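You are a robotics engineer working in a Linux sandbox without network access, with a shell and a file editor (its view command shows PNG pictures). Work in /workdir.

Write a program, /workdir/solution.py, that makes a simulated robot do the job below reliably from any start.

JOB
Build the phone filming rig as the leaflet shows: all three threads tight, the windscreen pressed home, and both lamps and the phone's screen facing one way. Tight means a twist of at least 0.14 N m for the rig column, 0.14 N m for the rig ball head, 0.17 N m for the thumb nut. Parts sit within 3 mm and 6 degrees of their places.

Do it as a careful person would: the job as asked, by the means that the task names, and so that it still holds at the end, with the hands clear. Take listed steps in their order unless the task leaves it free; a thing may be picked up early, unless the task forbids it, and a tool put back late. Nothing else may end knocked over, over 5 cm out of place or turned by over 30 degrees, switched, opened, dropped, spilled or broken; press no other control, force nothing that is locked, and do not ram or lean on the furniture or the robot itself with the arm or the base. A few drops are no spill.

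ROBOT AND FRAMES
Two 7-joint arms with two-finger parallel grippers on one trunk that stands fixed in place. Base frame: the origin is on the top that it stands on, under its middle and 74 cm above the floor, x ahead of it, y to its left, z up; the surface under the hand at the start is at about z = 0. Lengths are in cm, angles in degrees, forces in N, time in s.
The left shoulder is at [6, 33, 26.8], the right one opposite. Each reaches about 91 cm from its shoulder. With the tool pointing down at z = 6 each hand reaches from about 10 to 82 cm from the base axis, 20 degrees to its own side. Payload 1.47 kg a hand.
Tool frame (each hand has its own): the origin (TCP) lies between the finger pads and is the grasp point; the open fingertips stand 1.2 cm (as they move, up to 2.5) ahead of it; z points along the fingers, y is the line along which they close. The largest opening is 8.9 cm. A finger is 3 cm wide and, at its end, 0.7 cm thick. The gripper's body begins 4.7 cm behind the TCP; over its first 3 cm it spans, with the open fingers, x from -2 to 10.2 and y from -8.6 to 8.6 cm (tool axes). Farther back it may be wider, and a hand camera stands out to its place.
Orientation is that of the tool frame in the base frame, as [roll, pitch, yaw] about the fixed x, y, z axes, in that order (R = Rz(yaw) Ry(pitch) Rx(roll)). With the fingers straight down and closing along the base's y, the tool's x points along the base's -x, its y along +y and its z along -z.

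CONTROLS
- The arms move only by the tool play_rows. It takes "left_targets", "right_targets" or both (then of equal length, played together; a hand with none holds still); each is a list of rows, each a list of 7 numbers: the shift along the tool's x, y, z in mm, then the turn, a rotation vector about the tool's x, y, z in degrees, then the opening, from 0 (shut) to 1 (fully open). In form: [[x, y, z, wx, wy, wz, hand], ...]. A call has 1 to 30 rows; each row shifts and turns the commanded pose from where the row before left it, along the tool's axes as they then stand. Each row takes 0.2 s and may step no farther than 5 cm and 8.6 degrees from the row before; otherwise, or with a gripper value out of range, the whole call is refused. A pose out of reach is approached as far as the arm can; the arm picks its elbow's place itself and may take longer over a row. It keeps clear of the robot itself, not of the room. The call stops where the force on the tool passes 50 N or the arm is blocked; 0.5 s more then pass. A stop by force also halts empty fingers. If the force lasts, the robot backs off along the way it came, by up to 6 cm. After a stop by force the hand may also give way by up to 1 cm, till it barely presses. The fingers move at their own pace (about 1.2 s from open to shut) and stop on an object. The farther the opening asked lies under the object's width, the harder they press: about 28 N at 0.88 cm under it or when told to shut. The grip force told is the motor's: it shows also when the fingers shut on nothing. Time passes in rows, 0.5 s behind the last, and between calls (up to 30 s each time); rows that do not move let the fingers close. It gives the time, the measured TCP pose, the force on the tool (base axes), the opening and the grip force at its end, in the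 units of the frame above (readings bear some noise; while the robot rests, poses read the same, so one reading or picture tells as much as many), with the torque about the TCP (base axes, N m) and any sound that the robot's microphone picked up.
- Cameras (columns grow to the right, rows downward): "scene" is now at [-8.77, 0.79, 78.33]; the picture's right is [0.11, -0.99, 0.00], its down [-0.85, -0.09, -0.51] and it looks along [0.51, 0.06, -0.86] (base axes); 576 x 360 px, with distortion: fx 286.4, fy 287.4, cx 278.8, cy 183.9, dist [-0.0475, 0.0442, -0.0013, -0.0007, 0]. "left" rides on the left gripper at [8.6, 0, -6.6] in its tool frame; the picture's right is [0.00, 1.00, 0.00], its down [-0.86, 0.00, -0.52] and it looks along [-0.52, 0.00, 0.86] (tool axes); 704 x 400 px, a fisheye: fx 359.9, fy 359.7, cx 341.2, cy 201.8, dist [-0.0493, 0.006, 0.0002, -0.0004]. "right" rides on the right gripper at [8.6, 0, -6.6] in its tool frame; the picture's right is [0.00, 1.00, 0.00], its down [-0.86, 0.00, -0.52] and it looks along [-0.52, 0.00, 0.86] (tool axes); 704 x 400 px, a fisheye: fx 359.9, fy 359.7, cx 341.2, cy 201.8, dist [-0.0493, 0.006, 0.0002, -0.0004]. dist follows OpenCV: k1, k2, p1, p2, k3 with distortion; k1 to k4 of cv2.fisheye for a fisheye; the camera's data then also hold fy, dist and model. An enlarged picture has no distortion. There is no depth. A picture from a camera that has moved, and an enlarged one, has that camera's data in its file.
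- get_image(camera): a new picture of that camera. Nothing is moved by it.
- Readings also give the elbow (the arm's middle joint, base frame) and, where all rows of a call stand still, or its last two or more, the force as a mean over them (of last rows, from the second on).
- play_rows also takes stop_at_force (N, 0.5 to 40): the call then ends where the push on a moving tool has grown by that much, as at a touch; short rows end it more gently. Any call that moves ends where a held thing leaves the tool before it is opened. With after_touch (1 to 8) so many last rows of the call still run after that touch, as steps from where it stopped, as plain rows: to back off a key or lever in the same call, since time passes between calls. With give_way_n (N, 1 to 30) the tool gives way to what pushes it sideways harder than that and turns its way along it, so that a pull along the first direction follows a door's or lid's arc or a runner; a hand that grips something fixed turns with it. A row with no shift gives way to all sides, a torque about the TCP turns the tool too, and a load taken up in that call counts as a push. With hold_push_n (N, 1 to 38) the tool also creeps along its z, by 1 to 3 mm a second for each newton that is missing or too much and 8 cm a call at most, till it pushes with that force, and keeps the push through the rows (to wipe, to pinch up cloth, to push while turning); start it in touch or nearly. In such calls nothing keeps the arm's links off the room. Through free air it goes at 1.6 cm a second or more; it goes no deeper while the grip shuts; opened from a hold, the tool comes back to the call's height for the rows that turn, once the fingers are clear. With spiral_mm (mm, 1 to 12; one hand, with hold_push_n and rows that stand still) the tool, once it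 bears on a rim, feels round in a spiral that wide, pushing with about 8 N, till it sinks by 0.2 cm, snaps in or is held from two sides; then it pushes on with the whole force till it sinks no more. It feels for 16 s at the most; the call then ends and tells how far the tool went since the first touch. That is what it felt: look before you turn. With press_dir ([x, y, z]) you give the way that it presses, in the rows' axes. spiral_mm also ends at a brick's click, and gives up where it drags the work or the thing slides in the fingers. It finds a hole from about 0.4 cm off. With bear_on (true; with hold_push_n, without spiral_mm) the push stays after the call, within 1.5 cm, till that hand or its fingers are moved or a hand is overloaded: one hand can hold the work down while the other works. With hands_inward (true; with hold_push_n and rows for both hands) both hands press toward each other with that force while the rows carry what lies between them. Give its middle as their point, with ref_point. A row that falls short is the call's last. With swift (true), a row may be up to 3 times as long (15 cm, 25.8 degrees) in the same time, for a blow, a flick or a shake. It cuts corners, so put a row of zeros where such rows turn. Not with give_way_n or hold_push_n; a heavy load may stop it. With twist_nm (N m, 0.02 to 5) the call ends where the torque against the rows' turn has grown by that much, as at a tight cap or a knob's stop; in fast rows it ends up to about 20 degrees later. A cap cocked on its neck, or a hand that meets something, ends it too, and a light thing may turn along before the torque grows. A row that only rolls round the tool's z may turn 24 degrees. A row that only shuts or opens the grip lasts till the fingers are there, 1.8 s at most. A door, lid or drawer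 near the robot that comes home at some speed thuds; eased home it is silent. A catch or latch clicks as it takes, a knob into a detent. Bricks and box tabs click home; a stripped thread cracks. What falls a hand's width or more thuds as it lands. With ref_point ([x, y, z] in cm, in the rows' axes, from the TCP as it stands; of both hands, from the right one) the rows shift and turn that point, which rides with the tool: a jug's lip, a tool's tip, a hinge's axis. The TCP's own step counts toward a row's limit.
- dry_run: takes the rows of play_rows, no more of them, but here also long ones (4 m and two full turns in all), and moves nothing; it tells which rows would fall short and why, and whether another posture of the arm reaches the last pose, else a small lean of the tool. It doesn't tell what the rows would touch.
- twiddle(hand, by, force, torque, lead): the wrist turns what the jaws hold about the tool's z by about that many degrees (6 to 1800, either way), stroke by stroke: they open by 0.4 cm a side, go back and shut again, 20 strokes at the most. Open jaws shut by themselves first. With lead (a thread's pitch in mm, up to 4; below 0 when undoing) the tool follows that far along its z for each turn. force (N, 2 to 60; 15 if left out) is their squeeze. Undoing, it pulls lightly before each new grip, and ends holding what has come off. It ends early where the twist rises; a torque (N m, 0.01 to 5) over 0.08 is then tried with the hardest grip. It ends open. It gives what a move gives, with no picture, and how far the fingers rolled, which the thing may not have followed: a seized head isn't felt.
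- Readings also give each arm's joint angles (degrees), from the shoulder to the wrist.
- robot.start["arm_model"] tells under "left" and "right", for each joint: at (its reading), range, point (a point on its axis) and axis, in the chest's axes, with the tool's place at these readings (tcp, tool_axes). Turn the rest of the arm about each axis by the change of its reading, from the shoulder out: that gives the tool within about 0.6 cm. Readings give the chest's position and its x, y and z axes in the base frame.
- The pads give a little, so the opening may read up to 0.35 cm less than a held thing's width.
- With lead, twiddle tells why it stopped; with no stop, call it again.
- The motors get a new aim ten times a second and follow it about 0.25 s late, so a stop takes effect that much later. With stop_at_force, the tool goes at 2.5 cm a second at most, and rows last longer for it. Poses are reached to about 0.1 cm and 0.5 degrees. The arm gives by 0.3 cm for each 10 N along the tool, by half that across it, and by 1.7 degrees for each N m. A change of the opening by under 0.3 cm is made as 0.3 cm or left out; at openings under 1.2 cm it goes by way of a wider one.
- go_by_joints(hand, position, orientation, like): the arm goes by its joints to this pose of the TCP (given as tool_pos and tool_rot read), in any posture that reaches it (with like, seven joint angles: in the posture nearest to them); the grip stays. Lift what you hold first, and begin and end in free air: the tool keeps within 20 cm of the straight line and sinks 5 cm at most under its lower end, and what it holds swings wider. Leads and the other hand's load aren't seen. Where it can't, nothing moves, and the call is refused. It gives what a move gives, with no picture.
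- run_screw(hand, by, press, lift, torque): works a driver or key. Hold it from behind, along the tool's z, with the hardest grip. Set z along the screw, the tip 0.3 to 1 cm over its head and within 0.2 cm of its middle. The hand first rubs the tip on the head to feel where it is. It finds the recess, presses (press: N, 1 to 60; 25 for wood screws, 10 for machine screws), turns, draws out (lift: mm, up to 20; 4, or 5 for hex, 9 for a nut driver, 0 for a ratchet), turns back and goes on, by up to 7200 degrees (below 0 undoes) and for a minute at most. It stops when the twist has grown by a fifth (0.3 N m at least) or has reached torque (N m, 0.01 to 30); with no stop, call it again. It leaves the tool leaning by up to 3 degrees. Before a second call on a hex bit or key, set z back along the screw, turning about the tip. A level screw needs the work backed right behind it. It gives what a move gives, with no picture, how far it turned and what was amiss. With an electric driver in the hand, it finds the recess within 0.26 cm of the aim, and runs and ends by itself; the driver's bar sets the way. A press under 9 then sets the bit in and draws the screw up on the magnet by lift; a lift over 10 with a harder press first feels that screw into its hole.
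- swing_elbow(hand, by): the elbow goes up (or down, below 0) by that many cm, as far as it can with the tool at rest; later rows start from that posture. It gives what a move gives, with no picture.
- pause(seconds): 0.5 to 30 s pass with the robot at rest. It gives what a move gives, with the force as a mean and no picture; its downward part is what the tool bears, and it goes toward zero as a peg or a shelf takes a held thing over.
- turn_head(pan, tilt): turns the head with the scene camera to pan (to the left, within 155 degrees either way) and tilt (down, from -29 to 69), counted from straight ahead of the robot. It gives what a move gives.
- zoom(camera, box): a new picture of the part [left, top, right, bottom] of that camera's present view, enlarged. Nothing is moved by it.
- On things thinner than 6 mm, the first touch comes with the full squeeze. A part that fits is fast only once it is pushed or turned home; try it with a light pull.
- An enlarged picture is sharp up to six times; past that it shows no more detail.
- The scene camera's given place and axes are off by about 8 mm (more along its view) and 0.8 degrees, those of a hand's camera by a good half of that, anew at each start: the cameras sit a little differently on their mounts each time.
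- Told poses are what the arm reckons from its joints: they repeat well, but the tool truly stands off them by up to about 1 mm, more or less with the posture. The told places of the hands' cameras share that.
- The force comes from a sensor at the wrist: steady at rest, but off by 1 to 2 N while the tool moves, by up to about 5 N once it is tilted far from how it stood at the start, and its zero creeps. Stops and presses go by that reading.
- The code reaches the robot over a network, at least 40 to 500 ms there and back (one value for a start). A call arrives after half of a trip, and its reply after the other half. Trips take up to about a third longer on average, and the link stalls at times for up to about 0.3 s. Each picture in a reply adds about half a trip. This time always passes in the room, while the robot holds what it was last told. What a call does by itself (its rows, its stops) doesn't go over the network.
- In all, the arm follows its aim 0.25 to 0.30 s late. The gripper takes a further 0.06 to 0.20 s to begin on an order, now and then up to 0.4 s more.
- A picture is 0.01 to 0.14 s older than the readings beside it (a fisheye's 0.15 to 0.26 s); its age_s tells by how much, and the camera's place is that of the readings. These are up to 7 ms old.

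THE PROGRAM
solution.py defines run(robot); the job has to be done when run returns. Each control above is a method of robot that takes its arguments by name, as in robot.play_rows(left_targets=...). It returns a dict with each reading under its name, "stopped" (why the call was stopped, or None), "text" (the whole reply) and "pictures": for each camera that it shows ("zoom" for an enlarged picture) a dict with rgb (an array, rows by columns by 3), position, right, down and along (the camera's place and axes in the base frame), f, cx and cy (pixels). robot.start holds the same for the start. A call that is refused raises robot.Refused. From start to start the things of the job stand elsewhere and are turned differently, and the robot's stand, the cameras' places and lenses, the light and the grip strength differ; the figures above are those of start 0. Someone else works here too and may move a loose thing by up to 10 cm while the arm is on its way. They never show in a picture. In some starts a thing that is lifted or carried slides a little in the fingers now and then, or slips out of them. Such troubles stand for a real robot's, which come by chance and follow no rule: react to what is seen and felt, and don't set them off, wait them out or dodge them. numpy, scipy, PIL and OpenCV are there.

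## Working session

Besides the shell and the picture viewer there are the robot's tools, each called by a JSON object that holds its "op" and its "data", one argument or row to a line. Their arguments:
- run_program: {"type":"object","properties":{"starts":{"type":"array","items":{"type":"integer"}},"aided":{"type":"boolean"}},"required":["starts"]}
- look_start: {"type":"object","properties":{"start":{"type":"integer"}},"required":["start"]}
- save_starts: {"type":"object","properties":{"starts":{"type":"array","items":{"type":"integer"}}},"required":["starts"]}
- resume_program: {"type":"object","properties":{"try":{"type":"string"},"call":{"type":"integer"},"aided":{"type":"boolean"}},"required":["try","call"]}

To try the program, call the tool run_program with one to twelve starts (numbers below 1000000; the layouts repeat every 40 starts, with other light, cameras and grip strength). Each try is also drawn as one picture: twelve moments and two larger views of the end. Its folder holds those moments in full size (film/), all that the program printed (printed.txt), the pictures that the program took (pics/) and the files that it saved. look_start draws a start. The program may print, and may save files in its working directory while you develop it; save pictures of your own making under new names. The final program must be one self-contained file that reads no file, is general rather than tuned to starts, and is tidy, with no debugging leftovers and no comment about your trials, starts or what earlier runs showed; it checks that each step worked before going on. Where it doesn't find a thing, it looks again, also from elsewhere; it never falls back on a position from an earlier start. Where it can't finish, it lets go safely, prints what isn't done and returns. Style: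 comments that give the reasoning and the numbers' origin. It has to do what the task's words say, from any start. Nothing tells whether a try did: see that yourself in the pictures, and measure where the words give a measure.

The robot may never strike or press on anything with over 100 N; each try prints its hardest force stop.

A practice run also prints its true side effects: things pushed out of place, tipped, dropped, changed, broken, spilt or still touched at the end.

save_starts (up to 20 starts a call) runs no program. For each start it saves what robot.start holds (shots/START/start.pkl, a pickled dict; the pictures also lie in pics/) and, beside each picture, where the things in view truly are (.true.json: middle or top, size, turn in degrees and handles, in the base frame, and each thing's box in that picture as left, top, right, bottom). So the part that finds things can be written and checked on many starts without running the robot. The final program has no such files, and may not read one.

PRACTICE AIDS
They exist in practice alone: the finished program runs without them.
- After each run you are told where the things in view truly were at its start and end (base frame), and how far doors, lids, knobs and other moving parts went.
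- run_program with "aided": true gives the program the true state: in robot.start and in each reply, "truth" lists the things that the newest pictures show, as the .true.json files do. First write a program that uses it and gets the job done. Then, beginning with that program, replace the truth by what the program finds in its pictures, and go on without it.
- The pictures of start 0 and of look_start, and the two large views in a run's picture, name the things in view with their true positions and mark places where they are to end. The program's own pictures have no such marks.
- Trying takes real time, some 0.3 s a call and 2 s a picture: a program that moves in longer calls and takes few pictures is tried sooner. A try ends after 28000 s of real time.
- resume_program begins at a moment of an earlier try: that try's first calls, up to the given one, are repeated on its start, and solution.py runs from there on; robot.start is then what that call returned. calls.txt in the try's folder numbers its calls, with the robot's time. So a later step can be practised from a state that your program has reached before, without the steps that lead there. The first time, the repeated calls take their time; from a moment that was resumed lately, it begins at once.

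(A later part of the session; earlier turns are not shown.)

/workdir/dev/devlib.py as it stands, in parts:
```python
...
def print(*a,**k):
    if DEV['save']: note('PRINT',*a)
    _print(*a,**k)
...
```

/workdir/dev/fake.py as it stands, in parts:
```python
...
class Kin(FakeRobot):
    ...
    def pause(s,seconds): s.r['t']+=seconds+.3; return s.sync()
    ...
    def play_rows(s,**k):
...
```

```bash
cd /workdir && sed -n '/^class Hand/,$p' src/30_arm.py | sed -n 1,260p; for n in 304 327; do cat runs/043_start4035/pics/${n}_zoom.json; echo; done
```

```text
class Hand:
    """One arm with its gripper and camera."""

    def __init__(self, job, side):
        self.job, self.side, self.arm = job, side, Arm(job.robot.start, side)
        self.opening = 1.0
        self.held = None  # the part in the fingers
        self.hold = None  # its pose in the tool's frame
        self.grip = self.origin = None  # how and where it was taken
        self.depth_error = None  # what the camera gets wrong about its distance
        self.table_colour = None
        self.mount = np.eye(4)  # how the camera truly sits against its told pose
        self.lens = job.robot.start["pictures"][side]
        # The tool's pose is followed row by row and renewed with each picture, since a picture's
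        # told pose is steadier than the readings.  `bias` is what the readings differ from it by.
        self.bias = np.zeros(3)
        self.T = self.told()

    def reading(self, name):
        return self.job.readings[f"{self.side}_{name}"]

    def told(self):
        return pose(self.bias + self.reading("tool_pos"),
                    Rotation.from_euler("xyz", self.reading("tool_rot"), degrees=True).as_matrix())

    @property
    def q(self):
        return np.radians(self.reading("joint angles"))

    @property
    def width(self):
        return self.reading("width")

    @property
    def force(self):
        return np.array(self.reading("ft_force"))

    def room(self, without=(), planning=False):
        """All that this hand has to avoid.  A plan counts on the other arm being parked by then."""
        other = self.job.other(self)
        q = PARKED if planning else other.q
        T = other.arm.forward(q[None])[0][0]
        hand = [[*apply(T, p), r] for p, r in (((0, 0, -2), 7), ((0, 0, -9), 11))]
        bodies = [b for b in self.job.bodies() if b is not self.held and b not in without]
        balls = np.concatenate([other.arm.balls(q), hand]) + [0, 0, 0, ARM_TO_ARM]
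        return Room(self.arm, bodies, np.concatenate([POST, other.arm.foot, balls]), self.job.floor)

    def outline(self):
        """The arm and its gripper, for what they hide from the head."""
        pieces = ([apply(self.T, box(*b.T)) for b in gripper_boxes(self.width)]
                  + [box(r, r, r, 0.9 * r) + centre for *centre, r in self.arm.balls(self.q)[2:]])
        return Body(Shape(*[("gripper", piece) for piece in pieces]), np.eye(4))

    def command(self, name, expected=None, **arguments):
        """Calls a control that moves the tool, and keeps track of the tool and its load."""
        reply = self.job.call(name, **arguments)
        self.T = self.told()
        if expected is not None and not reply["stopped"]:
            distance, angle = apart(self.T, expected)
            if distance < 0.25 and angle < 0.6:
                self.T = expected
        part = self.held
        if part:
            part.T = self.T @ self.hold
            if reply["stopped"]:
                self.rest(1.5 if "left the tool" in reply["stopped"] else 0.5)  # empty fingers need 1.2 s to shut
            if not part.lost and not self.grip.holds(self.width):
                part.lost = True
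                if self.width < 0.15:  # else it still hangs in them, in some other way
                    self.held = None
                raise Slip(f"the {part.name} slipped", part.middle())
        return reply

    # -- straight moves

    def play(self, rows, **options):
        """Plays rows, thirty to a call, and gives the last reply."""
        for i in range(0, len(rows), 30):
            chunk, expected = np.array(rows[i:i + 30], float), self.T
            for row in chunk:
                expected = expected @ twist_pose(row / ROW_UNITS)
            options[self.side + "_targets"] = [row + [self.opening] for row in chunk.tolist()]
            reply = self.command("play_rows", None if "hold_push_n" in options else expected, **options)
            if reply["stopped"]:
                break
        return reply

    def rows_to(self, goal, step):
        """Rows of at most `step` cm along a straight line, with a gentle beginning and end."""
        distance, angle = apart(self.T, goal)
        n = max(1, math.ceil(max(distance / step, angle / 7.0)))
        shares = np.ones(n) if n < 3 or step < 1 else np.concatenate([[0.35, 0.7], np.ones(n - 2), [0.65, 0.3]])
        whole = pose_twist(inv(self.T) @ goal)
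        poses = [twist_pose(whole * s) for s in np.concatenate([[0], np.cumsum(shares) / shares.sum()])]
        return [pose_twist(inv(a) @ b) * ROW_UNITS for a, b in zip(poses, poses[1:])]

    def slide(self, goal, step=2.0, **options):
        """Moves straight to a pose; whether it went all the way."""
        return not self.play(self.rows_to(goal, step), **options)["stopped"]

    def go(self, goal, step=2.0):
        if not self.slide(goal, step):
            raise Trouble("the arm was stopped on its way")

    def approach(self, goal, step, force):
        """Feels its way straight to a pose, if the robot says that it can; whether nothing was in the way."""
        row = [*pose_twist(inv(self.T) @ goal) * ROW_UNITS, self.opening]
        if "fall short" in self.job.call("dry_run", **{self.side + "_targets": [row]})["text"]:
            raise NoWay("the arm can't go straight on")
        return self.slide(goal, step, stop_at_force=force)

    def set_width(self, width):
        self.opening = float(np.clip(width / FULL_WIDTH, 0, 1))
        self.play(np.zeros((1, 6)))

    def rest(self, seconds=0.5):
        """Waits, and gives the mean force."""
        self.job.call("pause", seconds=seconds)
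        return self.force

    # -- long moves

    def gap_at(self, room, q, T=None):
        T = self.arm.forward(q[None])[0][0] if T is None else T
        width = max(self.width, self.opening * FULL_WIDTH)
        gaps = [room.hand_gap(T, width), room.arm_gap(q, T, width), T[2, 3] - 3 - room.floor]
        if self.held:
            load = Body(self.held.shape, T @ self.hold)
            gaps += [room.load_gap(load), apply(load.T, load.shape.all_corners)[:, 2].min()]
        return min(gaps)

    def travel(self, goal, like=None):
        """Goes to a pose by the joints, around whatever is in the way, if possible in a posture like the one given."""
        (q,), (arrived,) = ([None], [False]) if like is None else self.arm.descend(goal[None], like[None], 12)
        if not arrived:
            (q,), (strain,) = self.arm.solve([goal], self.q)
            if not np.isfinite(strain):
                raise NoWay("a pose is out of reach")
        router = Router(self)
        if self.gap_at(router.room, q) < 0.3:
            raise NoWay("a pose is too close to something")
        for _ in range(4):
            route = router.find(self.q, q)
            for a, b in itertools.pairwise(route):
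                if not self._leg(a, b, goal if b is route[-1] else None):
                    router.refused += [(a, b), (self.q, b)]
                    break
            else:
                return
        raise NoWay("the robot refuses every way")

    def go_to_first(self, poses):
        """Travels to the first of these poses that can be reached with room to spare; whether there was one."""
        room = self.room()
        for T, q, strain in zip(poses, *self.arm.solve(poses, self.q)):
            if strain < 4 and self.gap_at(room, q) > 1.5:
                try:
                    self.travel(T, q)
                    return True
                except NoWay:
                    pass
        return False

    def _leg(self, a, b, goal=None):
        """One straight way in joint space, in pieces short enough that the robot takes no other; whether it went.

        Where the wrist is nearly straight, the robot refuses long pieces of a way that it goes in short ones.
        """
        length = abs((b - a) / [1.2, 1.2, 1.2, 1.4, 1.4, 1.4, 7]).max()
        if length < 1:
            T = self.arm.forward(b[None])[0][0] if goal is None else goal
            try:
                reply = self.command("go_by_joints", hand=self.side, position=(T[:3, 3] - self.bias).tolist(),
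                                     orientation=Rotation.from_matrix(T[:3, :3]).as_euler("xyz", degrees=True).tolist(),
                                     like=np.degrees(b).tolist())
            except self.job.robot.Refused:
                if length < 0.1:
                    return False
            else:
                if reply["stopped"]:
                    raise Trouble("the arm was stopped on its way")
                return True
        return self._leg(a, (a + b) / 2) and self._leg((a + b) / 2, b, goal)

    @property
    def parked(self):
        return abs(self.q - PARKED)[:6].max() < 0.2

    def park(self):
        """Draws the arm in, high and turned to its own side, out of the other's way."""
        if not self.parked:
            q = np.append(PARKED[:6], np.clip(self.q[6], -1.5, 1.5))
            self.travel(self.arm.forward(q[None])[0][0], q)

    def claim_room(self):
        """Has the other arm parked.  If this one is in its way, it makes way first."""
        try:
            self.job.other(self).park()
        except NoWay:
            self.park()
            self.job.other(self).park()

    # -- pictures

    def look(self, points, margin=1.0):
        """An enlarged picture that takes in these points and `margin` cm around them."""
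        c = apply(inv(self.T @ CAMERA @ self.mount), np.atleast_2d(points))
        angle = np.arctan2(np.hypot(c[:, 0], c[:, 1]), c[:, 2])
        bent = angle * (1 + self.lens["dist"][0] * angle ** 2)  # the fisheye's leading term
        uv = unit(c[:, :2]) * bent[:, None] * self.lens["f"] + [self.lens["cx"], self.lens["cy"]]
        pad = margin * self.lens["f"] / np.linalg.norm(c, axis=1).min()
        return self.zoom((uv.min(0) + uv.max(0)) / 2, (uv.max(0) - uv.min(0)).max() / 2 + pad)

    def zoom(self, centre, half):
        """The enlarged picture is always a square, also where the box has to be cut to fit the view."""
        size = np.array(self.lens["rgb"].shape[1::-1], float)
        half = float(np.clip(half, size[0] / 12, 0.38 * size[0]))
        centre = np.clip(centre, [half, 20], size - [half, 20])
        reach = np.array([half, min(half, centre[1], size[1] - centre[1])])
        self.rest()  # the picture is up to a quarter of a second old
        picture = self.job.call("zoom", camera=self.side, box=np.concatenate([centre - reach, centre + reach]).tolist())
        view = View(picture["pictures"]["zoom"], self.mount)
        self.T = view.told @ inv(CAMERA)
        self.bias += 0.3 * (self.T - self.told())[:3, 3]
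        if self.held:
            self.held.T = self.T @ self.hold
        view.gripper = gripper_body(self.T, self.width)
        return view

    def look_down(self, eyes):
        """A wide picture straight down from the first of these places that the camera can reach, or None.

        Comes with the robot's balls, which hide some of the table in it.
        """
        self.claim_room()
        poses = [pose(eye) @ turn("z", heading(eye - self.arm.shoulder) + swing - 90) @ DOWN @ inv(CAMERA)
                 for eye in np.array(eyes, float) for swing in (0, 60, -60)]
        if not self.go_to_first(poses):
            return None
        view = self.zoom([self.lens["cx"], self.lens["cy"]], 250)
        arms = [balls for hand in self.job.hands for balls in (hand.arm.foot, hand.arm.balls(hand.q)[:10])]
        return view, np.concatenate([POST] + arms)
{"position": [44.91, -0.24, 24.41], "right": [0.4935, -0.8697, 0.0017], "down": [-0.7417, -0.4198, 0.5231], "along": [-0.4542, -0.2594, -0.8522], "f": 674.8, "cx": 336.6, "cy": 165.1, "age_s": 0.226}
{"position": [34.63, -12.9, 22.24], "right": [-0.9529, 0.3034, 0.0025], "down": [0.2606, 0.814, 0.519], "along": [0.1554, 0.4953, -0.8547], "f": 674.5, "cx": 336.8, "cy": 165.3, "age_s": 0.233}
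```

```bash
cd /workdir && cat > solution.py <<'E'
import numpy as np
def run(robot):
    s=robot.start
    def show(tag,r):
        print(tag,'t',r.get('t'),*[(k,r['right_'+k]) for k in('tool_pos','tool_rot','ft_force','wrist_torque','width','grip_force')],'J7',r['right_joint angles'][6],r.get('stopped'))
    show('start',s); print(s['text'])
    print('left',s['left_tool_pos'],s['left_width'])
    def step(dz,op=0):
        robot.play_rows(right_targets=[[0,0,dz,0,0,0,op]]); show('dz %.1f op %.2f'%(dz,op),robot.pause(seconds=0.5))
    for dz in (-1,-1,-1,1,1,1,1,1,1,1,1,-1,-1): step(dz)
    step(0,0.65)
E
```

```text
(no output)
```

{"op": "resume_program", "data": {
  "try": "043_start4035",
  "call": 281
}}

```text
start 4035: the program ran to its end; ended at 604 s after 28 calls; force stops 0; side effects: none; picture: runs/044_start4035/film.png
truly, at the start (base frame, cm): cross bar middle [47.2, 24.1, 1.2], turned 85.0 degrees; video lamp middle [50.9, -0.8, 3.4], turned -129.0 degrees; white lamp filter middle [37.0, -39.0, 4.8], turned -90.0 degrees; video lamp middle [45.8, -21.0, 3.4], turned -5.0 degrees; orange lamp filter middle [41.0, -39.0, 4.8], turned -90.0 degrees; phone cradle middle [50.9, -32.8, 3.5], turned 102.0 degrees; teal phone middle [45.5, -39.0, 8.0], turned -90.0 degrees; rig microphone middle [53.1, -16.3, 3.8], turned 175.0 degrees; rig column middle [28.5, -16.1, 1.2], turned -92.0 degrees; rig ball head middle [37.3, 15.5, 1.9], turned 128.0 degrees; thumb nut middle [31.5, 30.2, 1.1], turned -103.0 degrees; foam windscreen middle [36.9, -22.1, 1.7], turned 170.0 degrees; leaflet middle [68.7, 3.8, 13.3], turned -90.0 degrees; weighted rig base middle [37.5, -4.5, 1.4], turned -90.0 degrees
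truly, at the end (base frame, cm): cross bar middle [47.2, 24.1, 1.2], turned 85.0 degrees; video lamp middle [50.9, -0.8, 3.4], turned -129.0 degrees; white lamp filter middle [37.0, -39.0, 4.8], turned -90.0 degrees; video lamp middle [45.8, -21.0, 3.4], turned -5.0 degrees; orange lamp filter middle [41.0, -39.0, 4.8], turned -90.0 degrees; phone cradle middle [50.9, -32.8, 3.5], turned 102.0 degrees; teal phone middle [45.5, -39.0, 8.0], turned -90.0 degrees; rig microphone middle [53.1, -16.3, 3.8], turned 175.0 degrees; rig column middle [37.5, -4.5, 5.4], turned 130.0 degrees; rig ball head middle [38.0, -4.5, 12.4], turned 1.0 degrees; thumb nut middle [31.5, 30.2, 1.1], turned -103.0 degrees; foam windscreen middle [36.9, -22.1, 1.7], turned 170.0 degrees; weighted rig base middle [37.5, -4.5, 1.4], turned -90.0 degrees; leaflet middle [68.7, 3.8, 13.3], turned -90.0 degrees
[-180.0, 0.3, -107.7]) ('ft_force', [0.9, 1.4, -12.3]) ('wrist_torque', [-0.06, -0.03, -0.01]) ('width', 3.97) ('grip_force', 24.5) J7 149.3 None
dz 1.0 op 0.00 t 579.2 ('tool_pos', [37.47, -4.5, 15.1]) ('tool_rot', [-180.0, 0.3, -107.7]) ('ft_force', [1.0, 1.3, -12.2]) ('wrist_torque', [-0.07, 0.01, -0.01]) ('width', 3.97) ('grip_force', 24.7) J7 149.3 None
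dz 1.0 op 0.00 t 581.6 ('tool_pos', [37.47, -4.5, 15.1]) ('tool_rot', [-180.0, 0.3, -107.7]) ('ft_force', [0.7, 1.0, -9.2]) ('wrist_torque', [-0.06, 0.02, 0.0]) ('width', 3.97) ('grip_force', 24.1) J7 149.3 None
dz 1.0 op 0.00 t 583.9 ('tool_pos', [37.47, -4.5, 15.1]) ('tool_rot', [-180.0, 0.3, -107.7]) ('ft_force', [0.6, 0.8, -6.0]) ('wrist_torque', [-0.07, 0.03, -0.01]) ('width', 3.97) ('grip_force', 24.7) J7 149.3 None
dz 1.0 op 0.00 t 586.3 ('tool_pos', [37.47, -4.5, 15.1]) ('tool_rot', [-180.0, 0.3, -107.7]) ('ft_force', [0.3, 0.7, -3.1]) ('wrist_torque', [-0.08, 0.02, 0.0]) ('width', 3.97) ('grip_force', 24.7) J7 149.3 None
dz 1.0 op 0.00 t 588.6 ('tool_pos', [37.47, -4.49, 15.1]) ('tool_rot', [180.0, 0.3, -107.6]) ('ft_force', [0.3, 0.5, -0.1]) ('wrist_torque', [-0.07, 0.05, 0.0]) ('width', 3.97) ('grip_force', 24.7) J7 149.3 None
dz 1.0 op 0.00 t 591.0 ('tool_pos', [37.48, -4.49, 15.1]) ('tool_rot', [180.0, 0.3, -107.6]) ('ft_force', [-0.4, -0.1, 2.7]) ('wrist_torque', [-0.06, 0.06, 0.0]) ('width', 3.97) ('grip_force', 24.0) J7 149.3 None
dz 1.0 op 0.00 t 593.4 ('tool_pos', [37.48, -4.48, 15.09]) ('tool_rot', [180.0, 0.3, -107.6]) ('ft_force', [-1.4, -0.7, 4.7]) ('wrist_torque', [-0.1, 0.05, 0.0]) ('width', 3.97) ('grip_force', 24.5) J7 149.3 None
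dz 1.0 op 0.00 t 595.7 ('tool_pos', [37.49, -4.48, 15.09]) ('tool_rot', [-180.0, 0.4, -107.6]) ('ft_force', [-2.3, -1.7, 6.9]) ('wrist_torque', [-0.08, 0.09, 0.0]) ('width', 3.97) ('grip_force', 24.2) J7 149.2 None
dz -1.0 op 0.00 t 598.0 ('tool_pos', [37.49, -4.48, 15.09]) ('tool_rot', [-180.0, 0.4, -107.6]) ('ft_force', [-2.2, -1.7, 6.7]) ('wrist_torque', [-0.07, 0.1, -0.01]) ('width', 3.97) ('grip_force', 24.7) J7 149.2 None
dz -1.0 op 0.00 t 600.4 ('tool_pos', [37.49, -4.48, 15.09]) ('tool_rot', [-180.0, 0.4, -107.6]) ('ft_force', [-1.6, -1.1, 5.0]) ('wrist_torque', [-0.05, 0.06, 0.01]) ('width', 3.97) ('grip_force', 24.5) J7 149.2 None
dz 0.0 op 0.65 t 603.6 ('tool_pos', [37.48, -4.48, 15.09]) ('tool_rot', [-180.0, 0.4, -107.6]) ('ft_force', [0.2, 0.5, 0.2]) ('wrist_torque', [-0.07, 0.06, -0.01]) ('width', 5.77) ('grip_force', 0.0) J7 149.2 None
```

```bash
cd /workdir && cp solution.py dev/e60.py && python dev/final.py && md5sum solution.py dev/final_v3.py && cut -c1-230 runs/044_start4035/printed.txt | head -30
```

```text
2521 lines; longest 120 ; over 120: 0
unused def run
f0fde2b82a81713fdbf32cd87b07226d  solution.py
f0fde2b82a81713fdbf32cd87b07226d  dev/final_v3.py
start t 569.6 ('tool_pos', [37.48, -4.49, 15.1]) ('tool_rot', [180.0, 0.3, -107.7]) ('ft_force', [0.2, 0.6, -2.7]) ('wrist_torque', [-0.08, 0.01, -0.02]) ('width', 3.97) ('grip_force', 24.5) J7 149.3 None
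t: 569.6
left_tool_pos: [29.48, 60.92, 57.61]
left_tool_rot: [-168.1, -38.6, 31.1]
left_ft_force: [0.1, 0.1, 0.3]
left_mean force: [0.14, 0.02, 0.34]
left_wrist_torque: [0.01, 0.04, -0.03]
left_width: 5.77
left_grip_force: 0.1
left_joint angles: [-48.6, -40.0, -0.7, 110.0, -0.8, 69.8, -14.0]
left_elbow: [-3.8, 21.89, 52.61]
right_tool_pos: [37.48, -4.49, 15.1]
right_tool_rot: [180.0, 0.3, -107.7]
right_ft_force: [0.2, 0.6, -2.7]
right_mean force: [0.2, 0.58, -2.55]
right_wrist_torque: [-0.08, 0.01, -0.02]
right_width: 3.97
right_grip_force: 24.5
right_joint angles: [36.2, -2.8, 5.9, 133.8, 0.6, 48.8, 149.3]
right_elbow: [8.71, -30.31, 56.32]
chest position: [0.01, -0.0, 26.78]
chest axes: [[1.0, 0.0, 0.0], [0.0, 1.0, 0.0], [0.0, 0.0, 1.0]]
head pan, tilt: [-2.3, 57.5]
left [29.48, 60.92, 57.61] 5.77
dz -1.0 op 0.00 t 572.0 ('tool_pos', [37.47, -4.49, 15.1]) ('tool_rot', [-180.0, 0.3, -107.7]) ('ft_force', [0.5, 0.8, -5.8]) ('wrist_torque', [-0.06, 0.02, -0.02]) ('width', 3.97) ('grip_force', 24.6) J7 149.3 None
dz -1.0 op 0.00 t 574.4 ('tool_pos', [37.47, -4.5, 15.1]) ('tool_rot', [-180.0, 0.3, -107.7]) ('ft_force', [0.6, 1.2, -8.9]) ('wrist_torque', [-0.06, -0.01, -0.01]) ('width', 3.97) ('grip_force', 24.9) J7 149.3 None
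dz -1.0 op 0.00 t 576.8 ('tool_pos', [37.46, -4.5, 15.1]) ('tool_rot', [-180.0, 0.3, -107.7]) ('ft_force', [0.9, 1.4, -12.3]) ('wrist_torque', [-0.06, -0.03, -0.01]) ('width', 3.97) ('grip_force', 24.5) J7 149.3 None
dz 1.0 op 0.00 t 579.2 ('tool_pos', [37.47, -4.5, 15.1]) ('tool_rot', [-180.0, 0.3, -107.7]) ('ft_force', [1.0, 1.3, -12.2]) ('wrist_torque', [-0.07, 0.01, -0.01]) ('width', 3.97) ('grip_force', 24.7) J7 149.3 None
dz 1.0 op 0.00 t 581.6 ('tool_pos', [37.47, -4.5, 15.1]) ('tool_rot', [-180.0, 0.3, -107.7]) ('ft_force', [0.7, 1.0, -9.2]) ('wrist_torque', [-0.06, 0.02, 0.0]) ('width', 3.97) ('grip_force', 24.1) J7 149.3 None
dz 1.0 op 0.00 t 583.9 ('tool_pos', [37.47, -4.5, 15.1]) ('tool_rot', [-180.0, 0.3, -107.7]) ('ft_force', [0.6, 0.8, -6.0]) ('wrist_torque', [-0.07, 0.03, -0.01]) ('width', 3.97) ('grip_force', 24.7) J7 149.3 None
```

```bash
cd /workdir && grep -n "askew" src/*.py | grep -v "35_find\|48_survey"; sed -n '/^def retreat/,/^def /p' src/45_grips.py; cat src/50_plan.py
```

```text
src/45_grips.py:61:        self.askew = False  # whether it may lie on top of something, or lean on it
src/60_handle.py:67:    doubt = 4 if part.askew else 1  # the table tells a part's height and lean better than a picture does
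src/60_handle.py:199:        part.T, part.askew = shift(z=-corners(part)[:, 2].min()) @ goal, False
def retreat(part, grip):
    """How far the tool has to back along its z axis till the open fingers are clear of the part."""
    c = apply(inv(grip.T), part.shape.cloud())
    between = (abs(c[:, 0]) < 2.2) & (abs(c[:, 1]) < grip.open / 2 + 2)
    return max(fingertip(grip.open) - c[between, 2].min(initial=9) + 1, 3)


class Move:
    """A plan: one hand takes a part by a grip and brings it to a goal."""

    def __init__(self, part, hand, grip, goal, cost, q):
        self.part, self.hand, self.grip, self.cost = part, hand, grip, cost
        self.start, self.goal, self.q = part.T, goal, q  # q: the arm's postures at these two

    def way_cost(self, room):
        """What the straight ways at both ends add to the cost: back along the tool, and upward with the part."""
        cost, arm = 0, self.hand.arm
        for T, q, rise in zip((self.start, self.goal), self.q, (3, 7.2)):
            tool = T @ self.grip.T
            poses = np.array([tool, tool @ shift(z=-retreat(self.part, self.grip) - 1), shift(z=rise) @ tool])
            postures, arrived = arm.descend(poses, np.tile(q, (3, 1)), 12)
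            gap = min(room.arm_gap(*stance, self.grip.open) for stance in zip(postures, poses))
            if not arrived.all() or gap < 1 or room.hand_gap(poses[1], self.grip.open) < 0.5:
                return np.inf
            cost += max(arm.strain(postures).max() - arm.strain(q), 0) + 2 * max(1 - gap / 5, 0) ** 2
        return cost


def stances(hand, room, poses, grips):


# ---------------------------------------------------------------- the order of work

# The leaflet's steps: a part, the part that takes it, its seat there, and how far above that seat
# the two first meet.  Seen from the front, the white lamp and the phone are on the left.
Step = collections.namedtuple("Step", "part on seat entry")
STEPS = (
    Step("column", "base", shift(z=2.0), 0.76),
    Step("ball head", "column", shift(z=6.0), 0.76),
    Step("bar", "ball head", shift(z=6.15), 1.75),
    Step("nut", "ball head", shift(z=7.35), 0.59),
    *[Step(name, "bar", shift(x, 0, 1.2), 1.2) for name, x in zip(("lamp 1", "cradle", "microphone", "lamp 2"), PEGS)],
    Step("windscreen", "microphone", shift(z=4.5), 3.1),
    Step("white filter", "lamp 1", shift(0, -1.2, 2.0), 4.7),
    Step("phone", "cradle", shift(z=2.2), 4.8),
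    Step("orange filter", "lamp 2", shift(0, -1.2, 2.0), 4.7),
)
# Leaning fingers that hold a filter by its edges meet the lamp early, and it slides the last bit by itself.
LAST_SLIDE = 1.8


def place_of(job, step):
    """Where a step's part belongs.  The bar may point any way, and sets the way for the rest."""
    T = job.parts[step.on].T @ step.seat
    return shift(*T[:3, 3]) @ turn("z", job.bar_yaw) if step.part == "bar" else T


@contextlib.contextmanager
def imagined(poses):
    """Lets a plan be made as if some parts were at these poses."""
    real = {part: part.T for part in poses}
    try:
        for part, T in poses.items():
            part.T = T
        yield
    finally:
        for part, T in real.items():
            part.T = T


def rig_before(job, last=None):
    """The poses that the parts still to be fitted before a step will have by then."""
    poses = {}
    for step in itertools.takewhile(lambda s: s is not last, STEPS):
        if not job.parts[step.part].fitted:
            with imagined(poses):
                place = place_of(job, step)
            poses[job.parts[step.part]] = place
    return poses


def plan_step(job, step, upright_tool=True):
    """The move that will fit a step's part when its turn has come, or None."""
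    part = job.parts[step.part]
    with imagined(rig_before(job, step)):
        place = upright(place_of(job, step))
        if part.kind == "filter" and lean(part.T) > 20:
            place = shift(z=LAST_SLIDE) @ place
        return plan_move(job, part, [place @ spin for spin in part.spins], upright_tool)


def choose_bar_yaw(job):
    """The rig is to face as the leaflet does, unless the hands could then not bring the rack's things to it."""
    lamps = [job.parts[name] for name in ("lamp 1", "lamp 2")]
    for swing in (0, 25, -25, 50, -50, 90, 0):
        job.bar_yaw = heading(job.fixed[0].T[:3, 0]) + swing
        if all(plan_step(job, step) for step in STEPS if step.part in RACK):
            break
    if not any(lamp.lost for lamp in lamps):  # each lamp goes to the nearer end
        along_bar = turn("z", job.bar_yaw)[:, 0]
        lamps[0].T, lamps[1].T = sorted((lamp.T for lamp in lamps), key=lambda T: T[:, 3] @ along_bar)


def spot_costs(job, part):
    """For each point of the grid: how poor a spot it is for the part, and the room there once the rig is finished."""
    things = [b for b in job.bodies() if b is not part] + [Body(p.shape, T) for p, T in rig_before(job).items()]
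    cells = ((np.concatenate([b.cloud() for b in things])[:, :2] - GRID[0, 0]) / CELL).round().astype(int)
    free = job.table.astype(np.uint8)
    free[tuple(cells[((cells >= 0) & (cells < free.shape)).all(1)].T)] = 0
    clearance = cv2.distanceTransform(free, cv2.DIST_L2, 5) * CELL
    # An arm works best from 30 to 55 cm off its shoulder, and 12 cm of room suit any grip.
    reach = np.min([abs(np.linalg.norm(GRID - hand.arm.shoulder[:2], axis=2) - 42) for hand in job.hands], 0)
    cost = (0.3 * np.maximum(12 - clearance, 0) + 0.15 * np.maximum(reach - 12, 0)
            + 0.15 * np.maximum(20 - GRID[..., 0], 0)
            + 0.02 * sum(np.linalg.norm(GRID - body.middle()[:2], axis=2) for body in (part, job.parts["base"])))
    return cost, clearance


def free_spots(job, part, count=12):
    """Spots on the table with room for a hand all round; the best first."""
    cost, clearance = spot_costs(job, part)
    cost[clearance < 5.5] = np.inf
    for _ in range(count):
        spot = GRID[np.unravel_index(cost.argmin(), cost.shape)]
        if np.isfinite(cost.min()):
            yield shift(*spot)
        cost[np.linalg.norm(GRID - spot, axis=2) < 9] = np.inf


def plan_shift(job, part, attitudes, then, good):
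    """A move that sets the part on a free spot, such that `then` finds a plan afterwards; or None.

    `attitudes` gives the poses to choose from at a spot.  The move's cost takes in that of the
    plan after it, and the search ends early if it is as low as `good`.
    """
    room, found = job.hands[0].room(without=[part], planning=True), []
    for spot in free_spots(job, part):
        goals = [T for T in attitudes(spot) if room.load_gap(Body(part.shape, T)) > 2]
        move = plan_move(job, part, goals) if goals else None
        if move:
            with imagined({part: move.goal}):
                after = then()
            if after:
                move.cost += after.cost + 0.2 * len(found)
                found.append(move)
                if move.cost < good or len(found) == 3:
                    break
    return min(found, key=lambda m: m.cost, default=None)


def plan_laying(job, part, then):
    """A move that lays the part on a free spot, its top toward a shoulder, such that `then` finds a plan; or None."""
    spins = [turn("z", a) for a in range(0, 360, 3)] if part.kind in ROUND and lean(part.T) < 160 else part.spins
    rest = max((T @ spin for T in part.rests if abs(T[2, 2]) < 0.7 for spin in spins),
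               key=lambda T: T[2, :3] @ part.T[2, :3])
    rest = settled(part.shape, turn("z", -heading(rest[:3, 2])) @ rest)

    def lying(spot):
        return [spot @ turn("z", heading(hand.arm.shoulder - spot[:3, 3]) + a) @ rest
                for hand in job.hands for a in (0, 30, -30)]

    return plan_shift(job, part, lying, then, 4)


def plan_standing(job, part, then):
    """The first of the moves that stand the part on a free spot, such that `then` finds a plan; or None.

    A lying part is stood up with a tool that leans 45 degrees one way and then the other.  That is
    easy only if its top points at the shoulder, so it may first have to be laid down that way round.
    """
    def stand():
        return plan_shift(job, part, lambda spot: [spot @ turn("z", a) for a in range(0, 360, 30)], then, 3.5)

    direct = stand()
    if lean(part.T) < 45 or direct and direct.cost < 4:
        return direct
    laid = plan_laying(job, part, stand)
    return laid if laid and (not direct or laid.cost + 1 < direct.cost) else direct


def plan_rolling(job, part, then):
    """A move that rolls the bar toward its underside and past the point where it tips by itself; or None.

    From its side that is 30 degrees, and from its pegs 12.  The fingers must not end up under it.
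    """
    def afterwards():
        with imagined({part: on_table(part.T) @ rest}):
            return then() if lean(rest) < 5 else plan_rolling(job, part, then)

    # The angles at which it is let go, and at which it then comes to rest.
    if lean(part.T) > 160:
        stages = (155, 130), (-155, -130)
    else:
        stages = ((50, 0), (90, 90)) if lean(part.T) > 110 else ((50, 0),)
    for angles in stages:
        rolled, rest = (settled(part.shape, turn("x", math.copysign(1, part.T[2, 1]) * angle)) for angle in angles)
        poses = [turn("z", a) @ rolled for a in range(0, 360, 20)]
        move = plan_shift(job, part, lambda spot: [spot @ T for T in poses], afterwards, 16)
        if move:
            return move
    return None


def plan_drag(job, part):
    """For a low part that no grip gets at: a move that drags it toward the open with the fingertips on it, or None."""
    if np.ptp(part.cloud()[:, 2]) > 4.5:
        return None
    cost, clearance = spot_costs(job, part)
    way = GRID - part.middle()[:2]
    length = np.linalg.norm(way, axis=2)
    cost = np.where((length > 4) & (length < 16) & (clearance > 3), cost + 0.05 * length, np.inf)
    room = job.hands[0].room(without=[part], planning=True)
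    tightest = min(room.load_gap(part), 0.5) - 0.2
    for _ in range(16):
        if not np.isfinite(cost.min()):
            break
        best = way[np.unravel_index(cost.argmin(), cost.shape)]
        cost[np.linalg.norm(way - best, axis=2) < 4] = np.inf
        poses = [shift(*best * share) @ part.T for share in np.linspace(0, 1, 12)]
        if all(room.load_gap(Body(part.shape, T)) > tightest for T in poses):
            presses = [g for g in presses_on(part) if all(room.hand_gap(T @ g.T, 0) > 0.5 for T in poses[::2])]
            move = plan_move(job, part, poses[-1:], offer=lambda _: presses)
            if move:
                return move
    return None


def plan_preparation(job, step):
    """The next move that is needed before the step's part can be fitted from straight above, or None.

    A part that lies, or that the rig will overhang, is stood on a free spot.  If a neighbour leaves
    no room for the fingers, that one is moved first.  A flat part can't stand, and goes in with a leaning tool.
    """
    part = job.parts[step.part]
    if part.lost or plan_step(job, step):
        return None
    if part.name in RACK:
        leaning = functools.partial(plan_step, job, step, upright_tool=False)
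        return None if lean(part.T) < 20 or leaning() else plan_laying(job, part, leaning) or plan_drag(job, part)

    def plan_part():
        set_right = plan_rolling if part.kind == "bar" and lean(part.T) > 40 else plan_standing
        return plan_step(job, step) or set_right(job, part, lambda: plan_step(job, step))

    move = plan_part()
    loose = [p for p in job.parts.values() if not (p.fitted or p.lost or p is part or p.name in RACK)]
    for other in sorted(loose, key=lambda p: np.linalg.norm(p.middle() - part.middle()))[:3]:
        if not move:
            with imagined({other: shift(z=-100)}):
                helps = plan_part()
            move = helps and plan_standing(job, other, plan_part)
    return move or plan_drag(job, part)
```

```bash
cd /workdir && sed -n '/^def stances/,$p' src/45_grips.py; cat dev/drop.py | head -40; cat dev/e22.py
```

```text
def stances(hand, room, poses, grips):
    """What it costs a hand to hold a part at each pose by the grip beside it, and the arm's postures."""
    cost, q = np.full(len(grips), np.inf), np.zeros((len(grips), 7))
    for i, (T, grip) in enumerate(zip(poses, grips)):
        tool = T @ grip.T
        if tool[2, 2] > -0.4 or grip.over_table(T) < 0.1:
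            continue
        wide, narrow = room.hand_gap(tool, grip.open), room.hand_gap(tool, grip.width)
        if wide > 0.15 and narrow > 0.15:
            gap = min(wide, room.hand_gap(tool @ shift(z=-3), grip.open), room.hand_gap(tool @ shift(z=-7), grip.open))
            if gap > 0.15:
                cost[i] = 2 * max(1 - gap / 2.5, 0) ** 2
    good = np.nonzero(np.isfinite(cost))[0]
    if len(good):
        q[good], strain = hand.arm.solve([poses[i] @ grips[i].T for i in good])
        cost[good] += strain
    return cost, q


def plan_move(job, part, goals, upright_tool=False, offer=grips_for):
    """The easiest move that brings the part to one of the goals, which differ only in yaw; or None."""
    grips = [g for g in offer(part) if (goals[0] @ g.T)[2, 2] < (-0.995 if upright_tool else -0.4)
             and not (upright_tool and g.cost >= MAKESHIFT)]
    options = []
    for hand in job.hands:
        room = hand.room(without=[part], planning=True)
        take, q_take = stances(hand, room, [part.T] * len(grips), grips)
        for i, grip in enumerate(grips):  # what has failed is tried again only when little else is left
            take[i] += grip.cost + sum(1 + 2 * (apart(m.grip.T, grip.T)[1] < 20) for m in part.failed
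                                       if m.hand is hand and apart(m.start, part.T)[0] < 1.5)
        best = [i for i in np.argsort(take)[:max(8, 72 // len(goals))] if np.isfinite(take[i])]
        # Where the fingers would meet the table first, the part is let go up to 7 mm above it.
        pairs = [(i, shift(z=np.clip(0.15 - grips[i].over_table(goal), 0, 0.7)) @ goal)
                 for i, goal in itertools.product(best, goals)]
        give, q_give = stances(hand, room, [T for _, T in pairs], [grips[i] for i, _ in pairs])
        for (i, goal), cost, q in zip(pairs, give, q_give):
            tilts = (part.T @ grips[i].T)[2, 2] + (goal @ grips[i].T)[2, 2] + 2
            total = take[i] + cost + 2 * tilts + 0.1 * abs(q - q_take[i]).max() + 6 * (goal - goals[0])[2, 3]
            if np.isfinite(total):
                options.append((Move(part, hand, grips[i], goal, total, (q_take[i], q)), room))
    best, least = None, np.inf
    for move, room in sorted(options, key=lambda o: o[0].cost)[:60]:
        if move.cost < least - 0.1:
            move.cost += move.way_cost(room)
            if move.cost < least:
                best, least = move, move.cost
    return best

DROPS={}; RNG=np.random.default_rng(0)
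_take=take
def take(job,move):
    _take(job,move); part,hand=move.part,move.hand
    if DROPS.get(part.name,0)>0:
        DROPS[part.name]-=1
        if DROPS[part.name]%2: return
        d=unit(unit((move.goal-part.T)[:3,3]*[1,1,0])*RNG.uniform(.3,1.5)+UP); v=RNG.uniform(1.2,2.8); n=6; k=RNG.integers(1,4)
        room=hand.room()
        for i in range(1,n+1):
            T=shift(*(d*v*i))@hand.T
            if min(room.hand_gap(T,hand.grip.open),room.load_gap(Body(part.shape,T@hand.hold)))<1: d=UP; v=1.0
        row=list(hand.T[:3,:3].T@d*v*10)+[0,0,0]
        hand.held=None; part.lost=True; part.T=shift(*(d*v*(k+1)))@part.T
        hand.command('play_rows',**{hand.side+'_targets':[row+[0 if i<k else hand.grip.open/FULL_WIDTH] for i in range(n)]}); hand.opening=hand.grip.open/FULL_WIDTH
        note('DEVDROP',part.name,d,v,k); hand.rest(1)
        raise Trouble(f'the {part.name} was dropped on purpose',part.middle())
def finish(job):
    try: build(job)
    finally:
        let_go_safely(job)
        print('done',len(job.done))

_run=run
def run(robot):
    global RNG
    RNG=np.random.default_rng(int(abs(sum(robot.start['left_tool_pos'])+sum(robot.start['right_tool_pos']))*100)+SEED)
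    for s in STEPS:
        if RNG.random()<PDROP: DROPS[s.part]=1+(s.part in('column','ball head','windscreen') and RNG.random()<.5)
    note('DROPS',DROPS); _run(robot)
SEED=0; PDROP=.45
```

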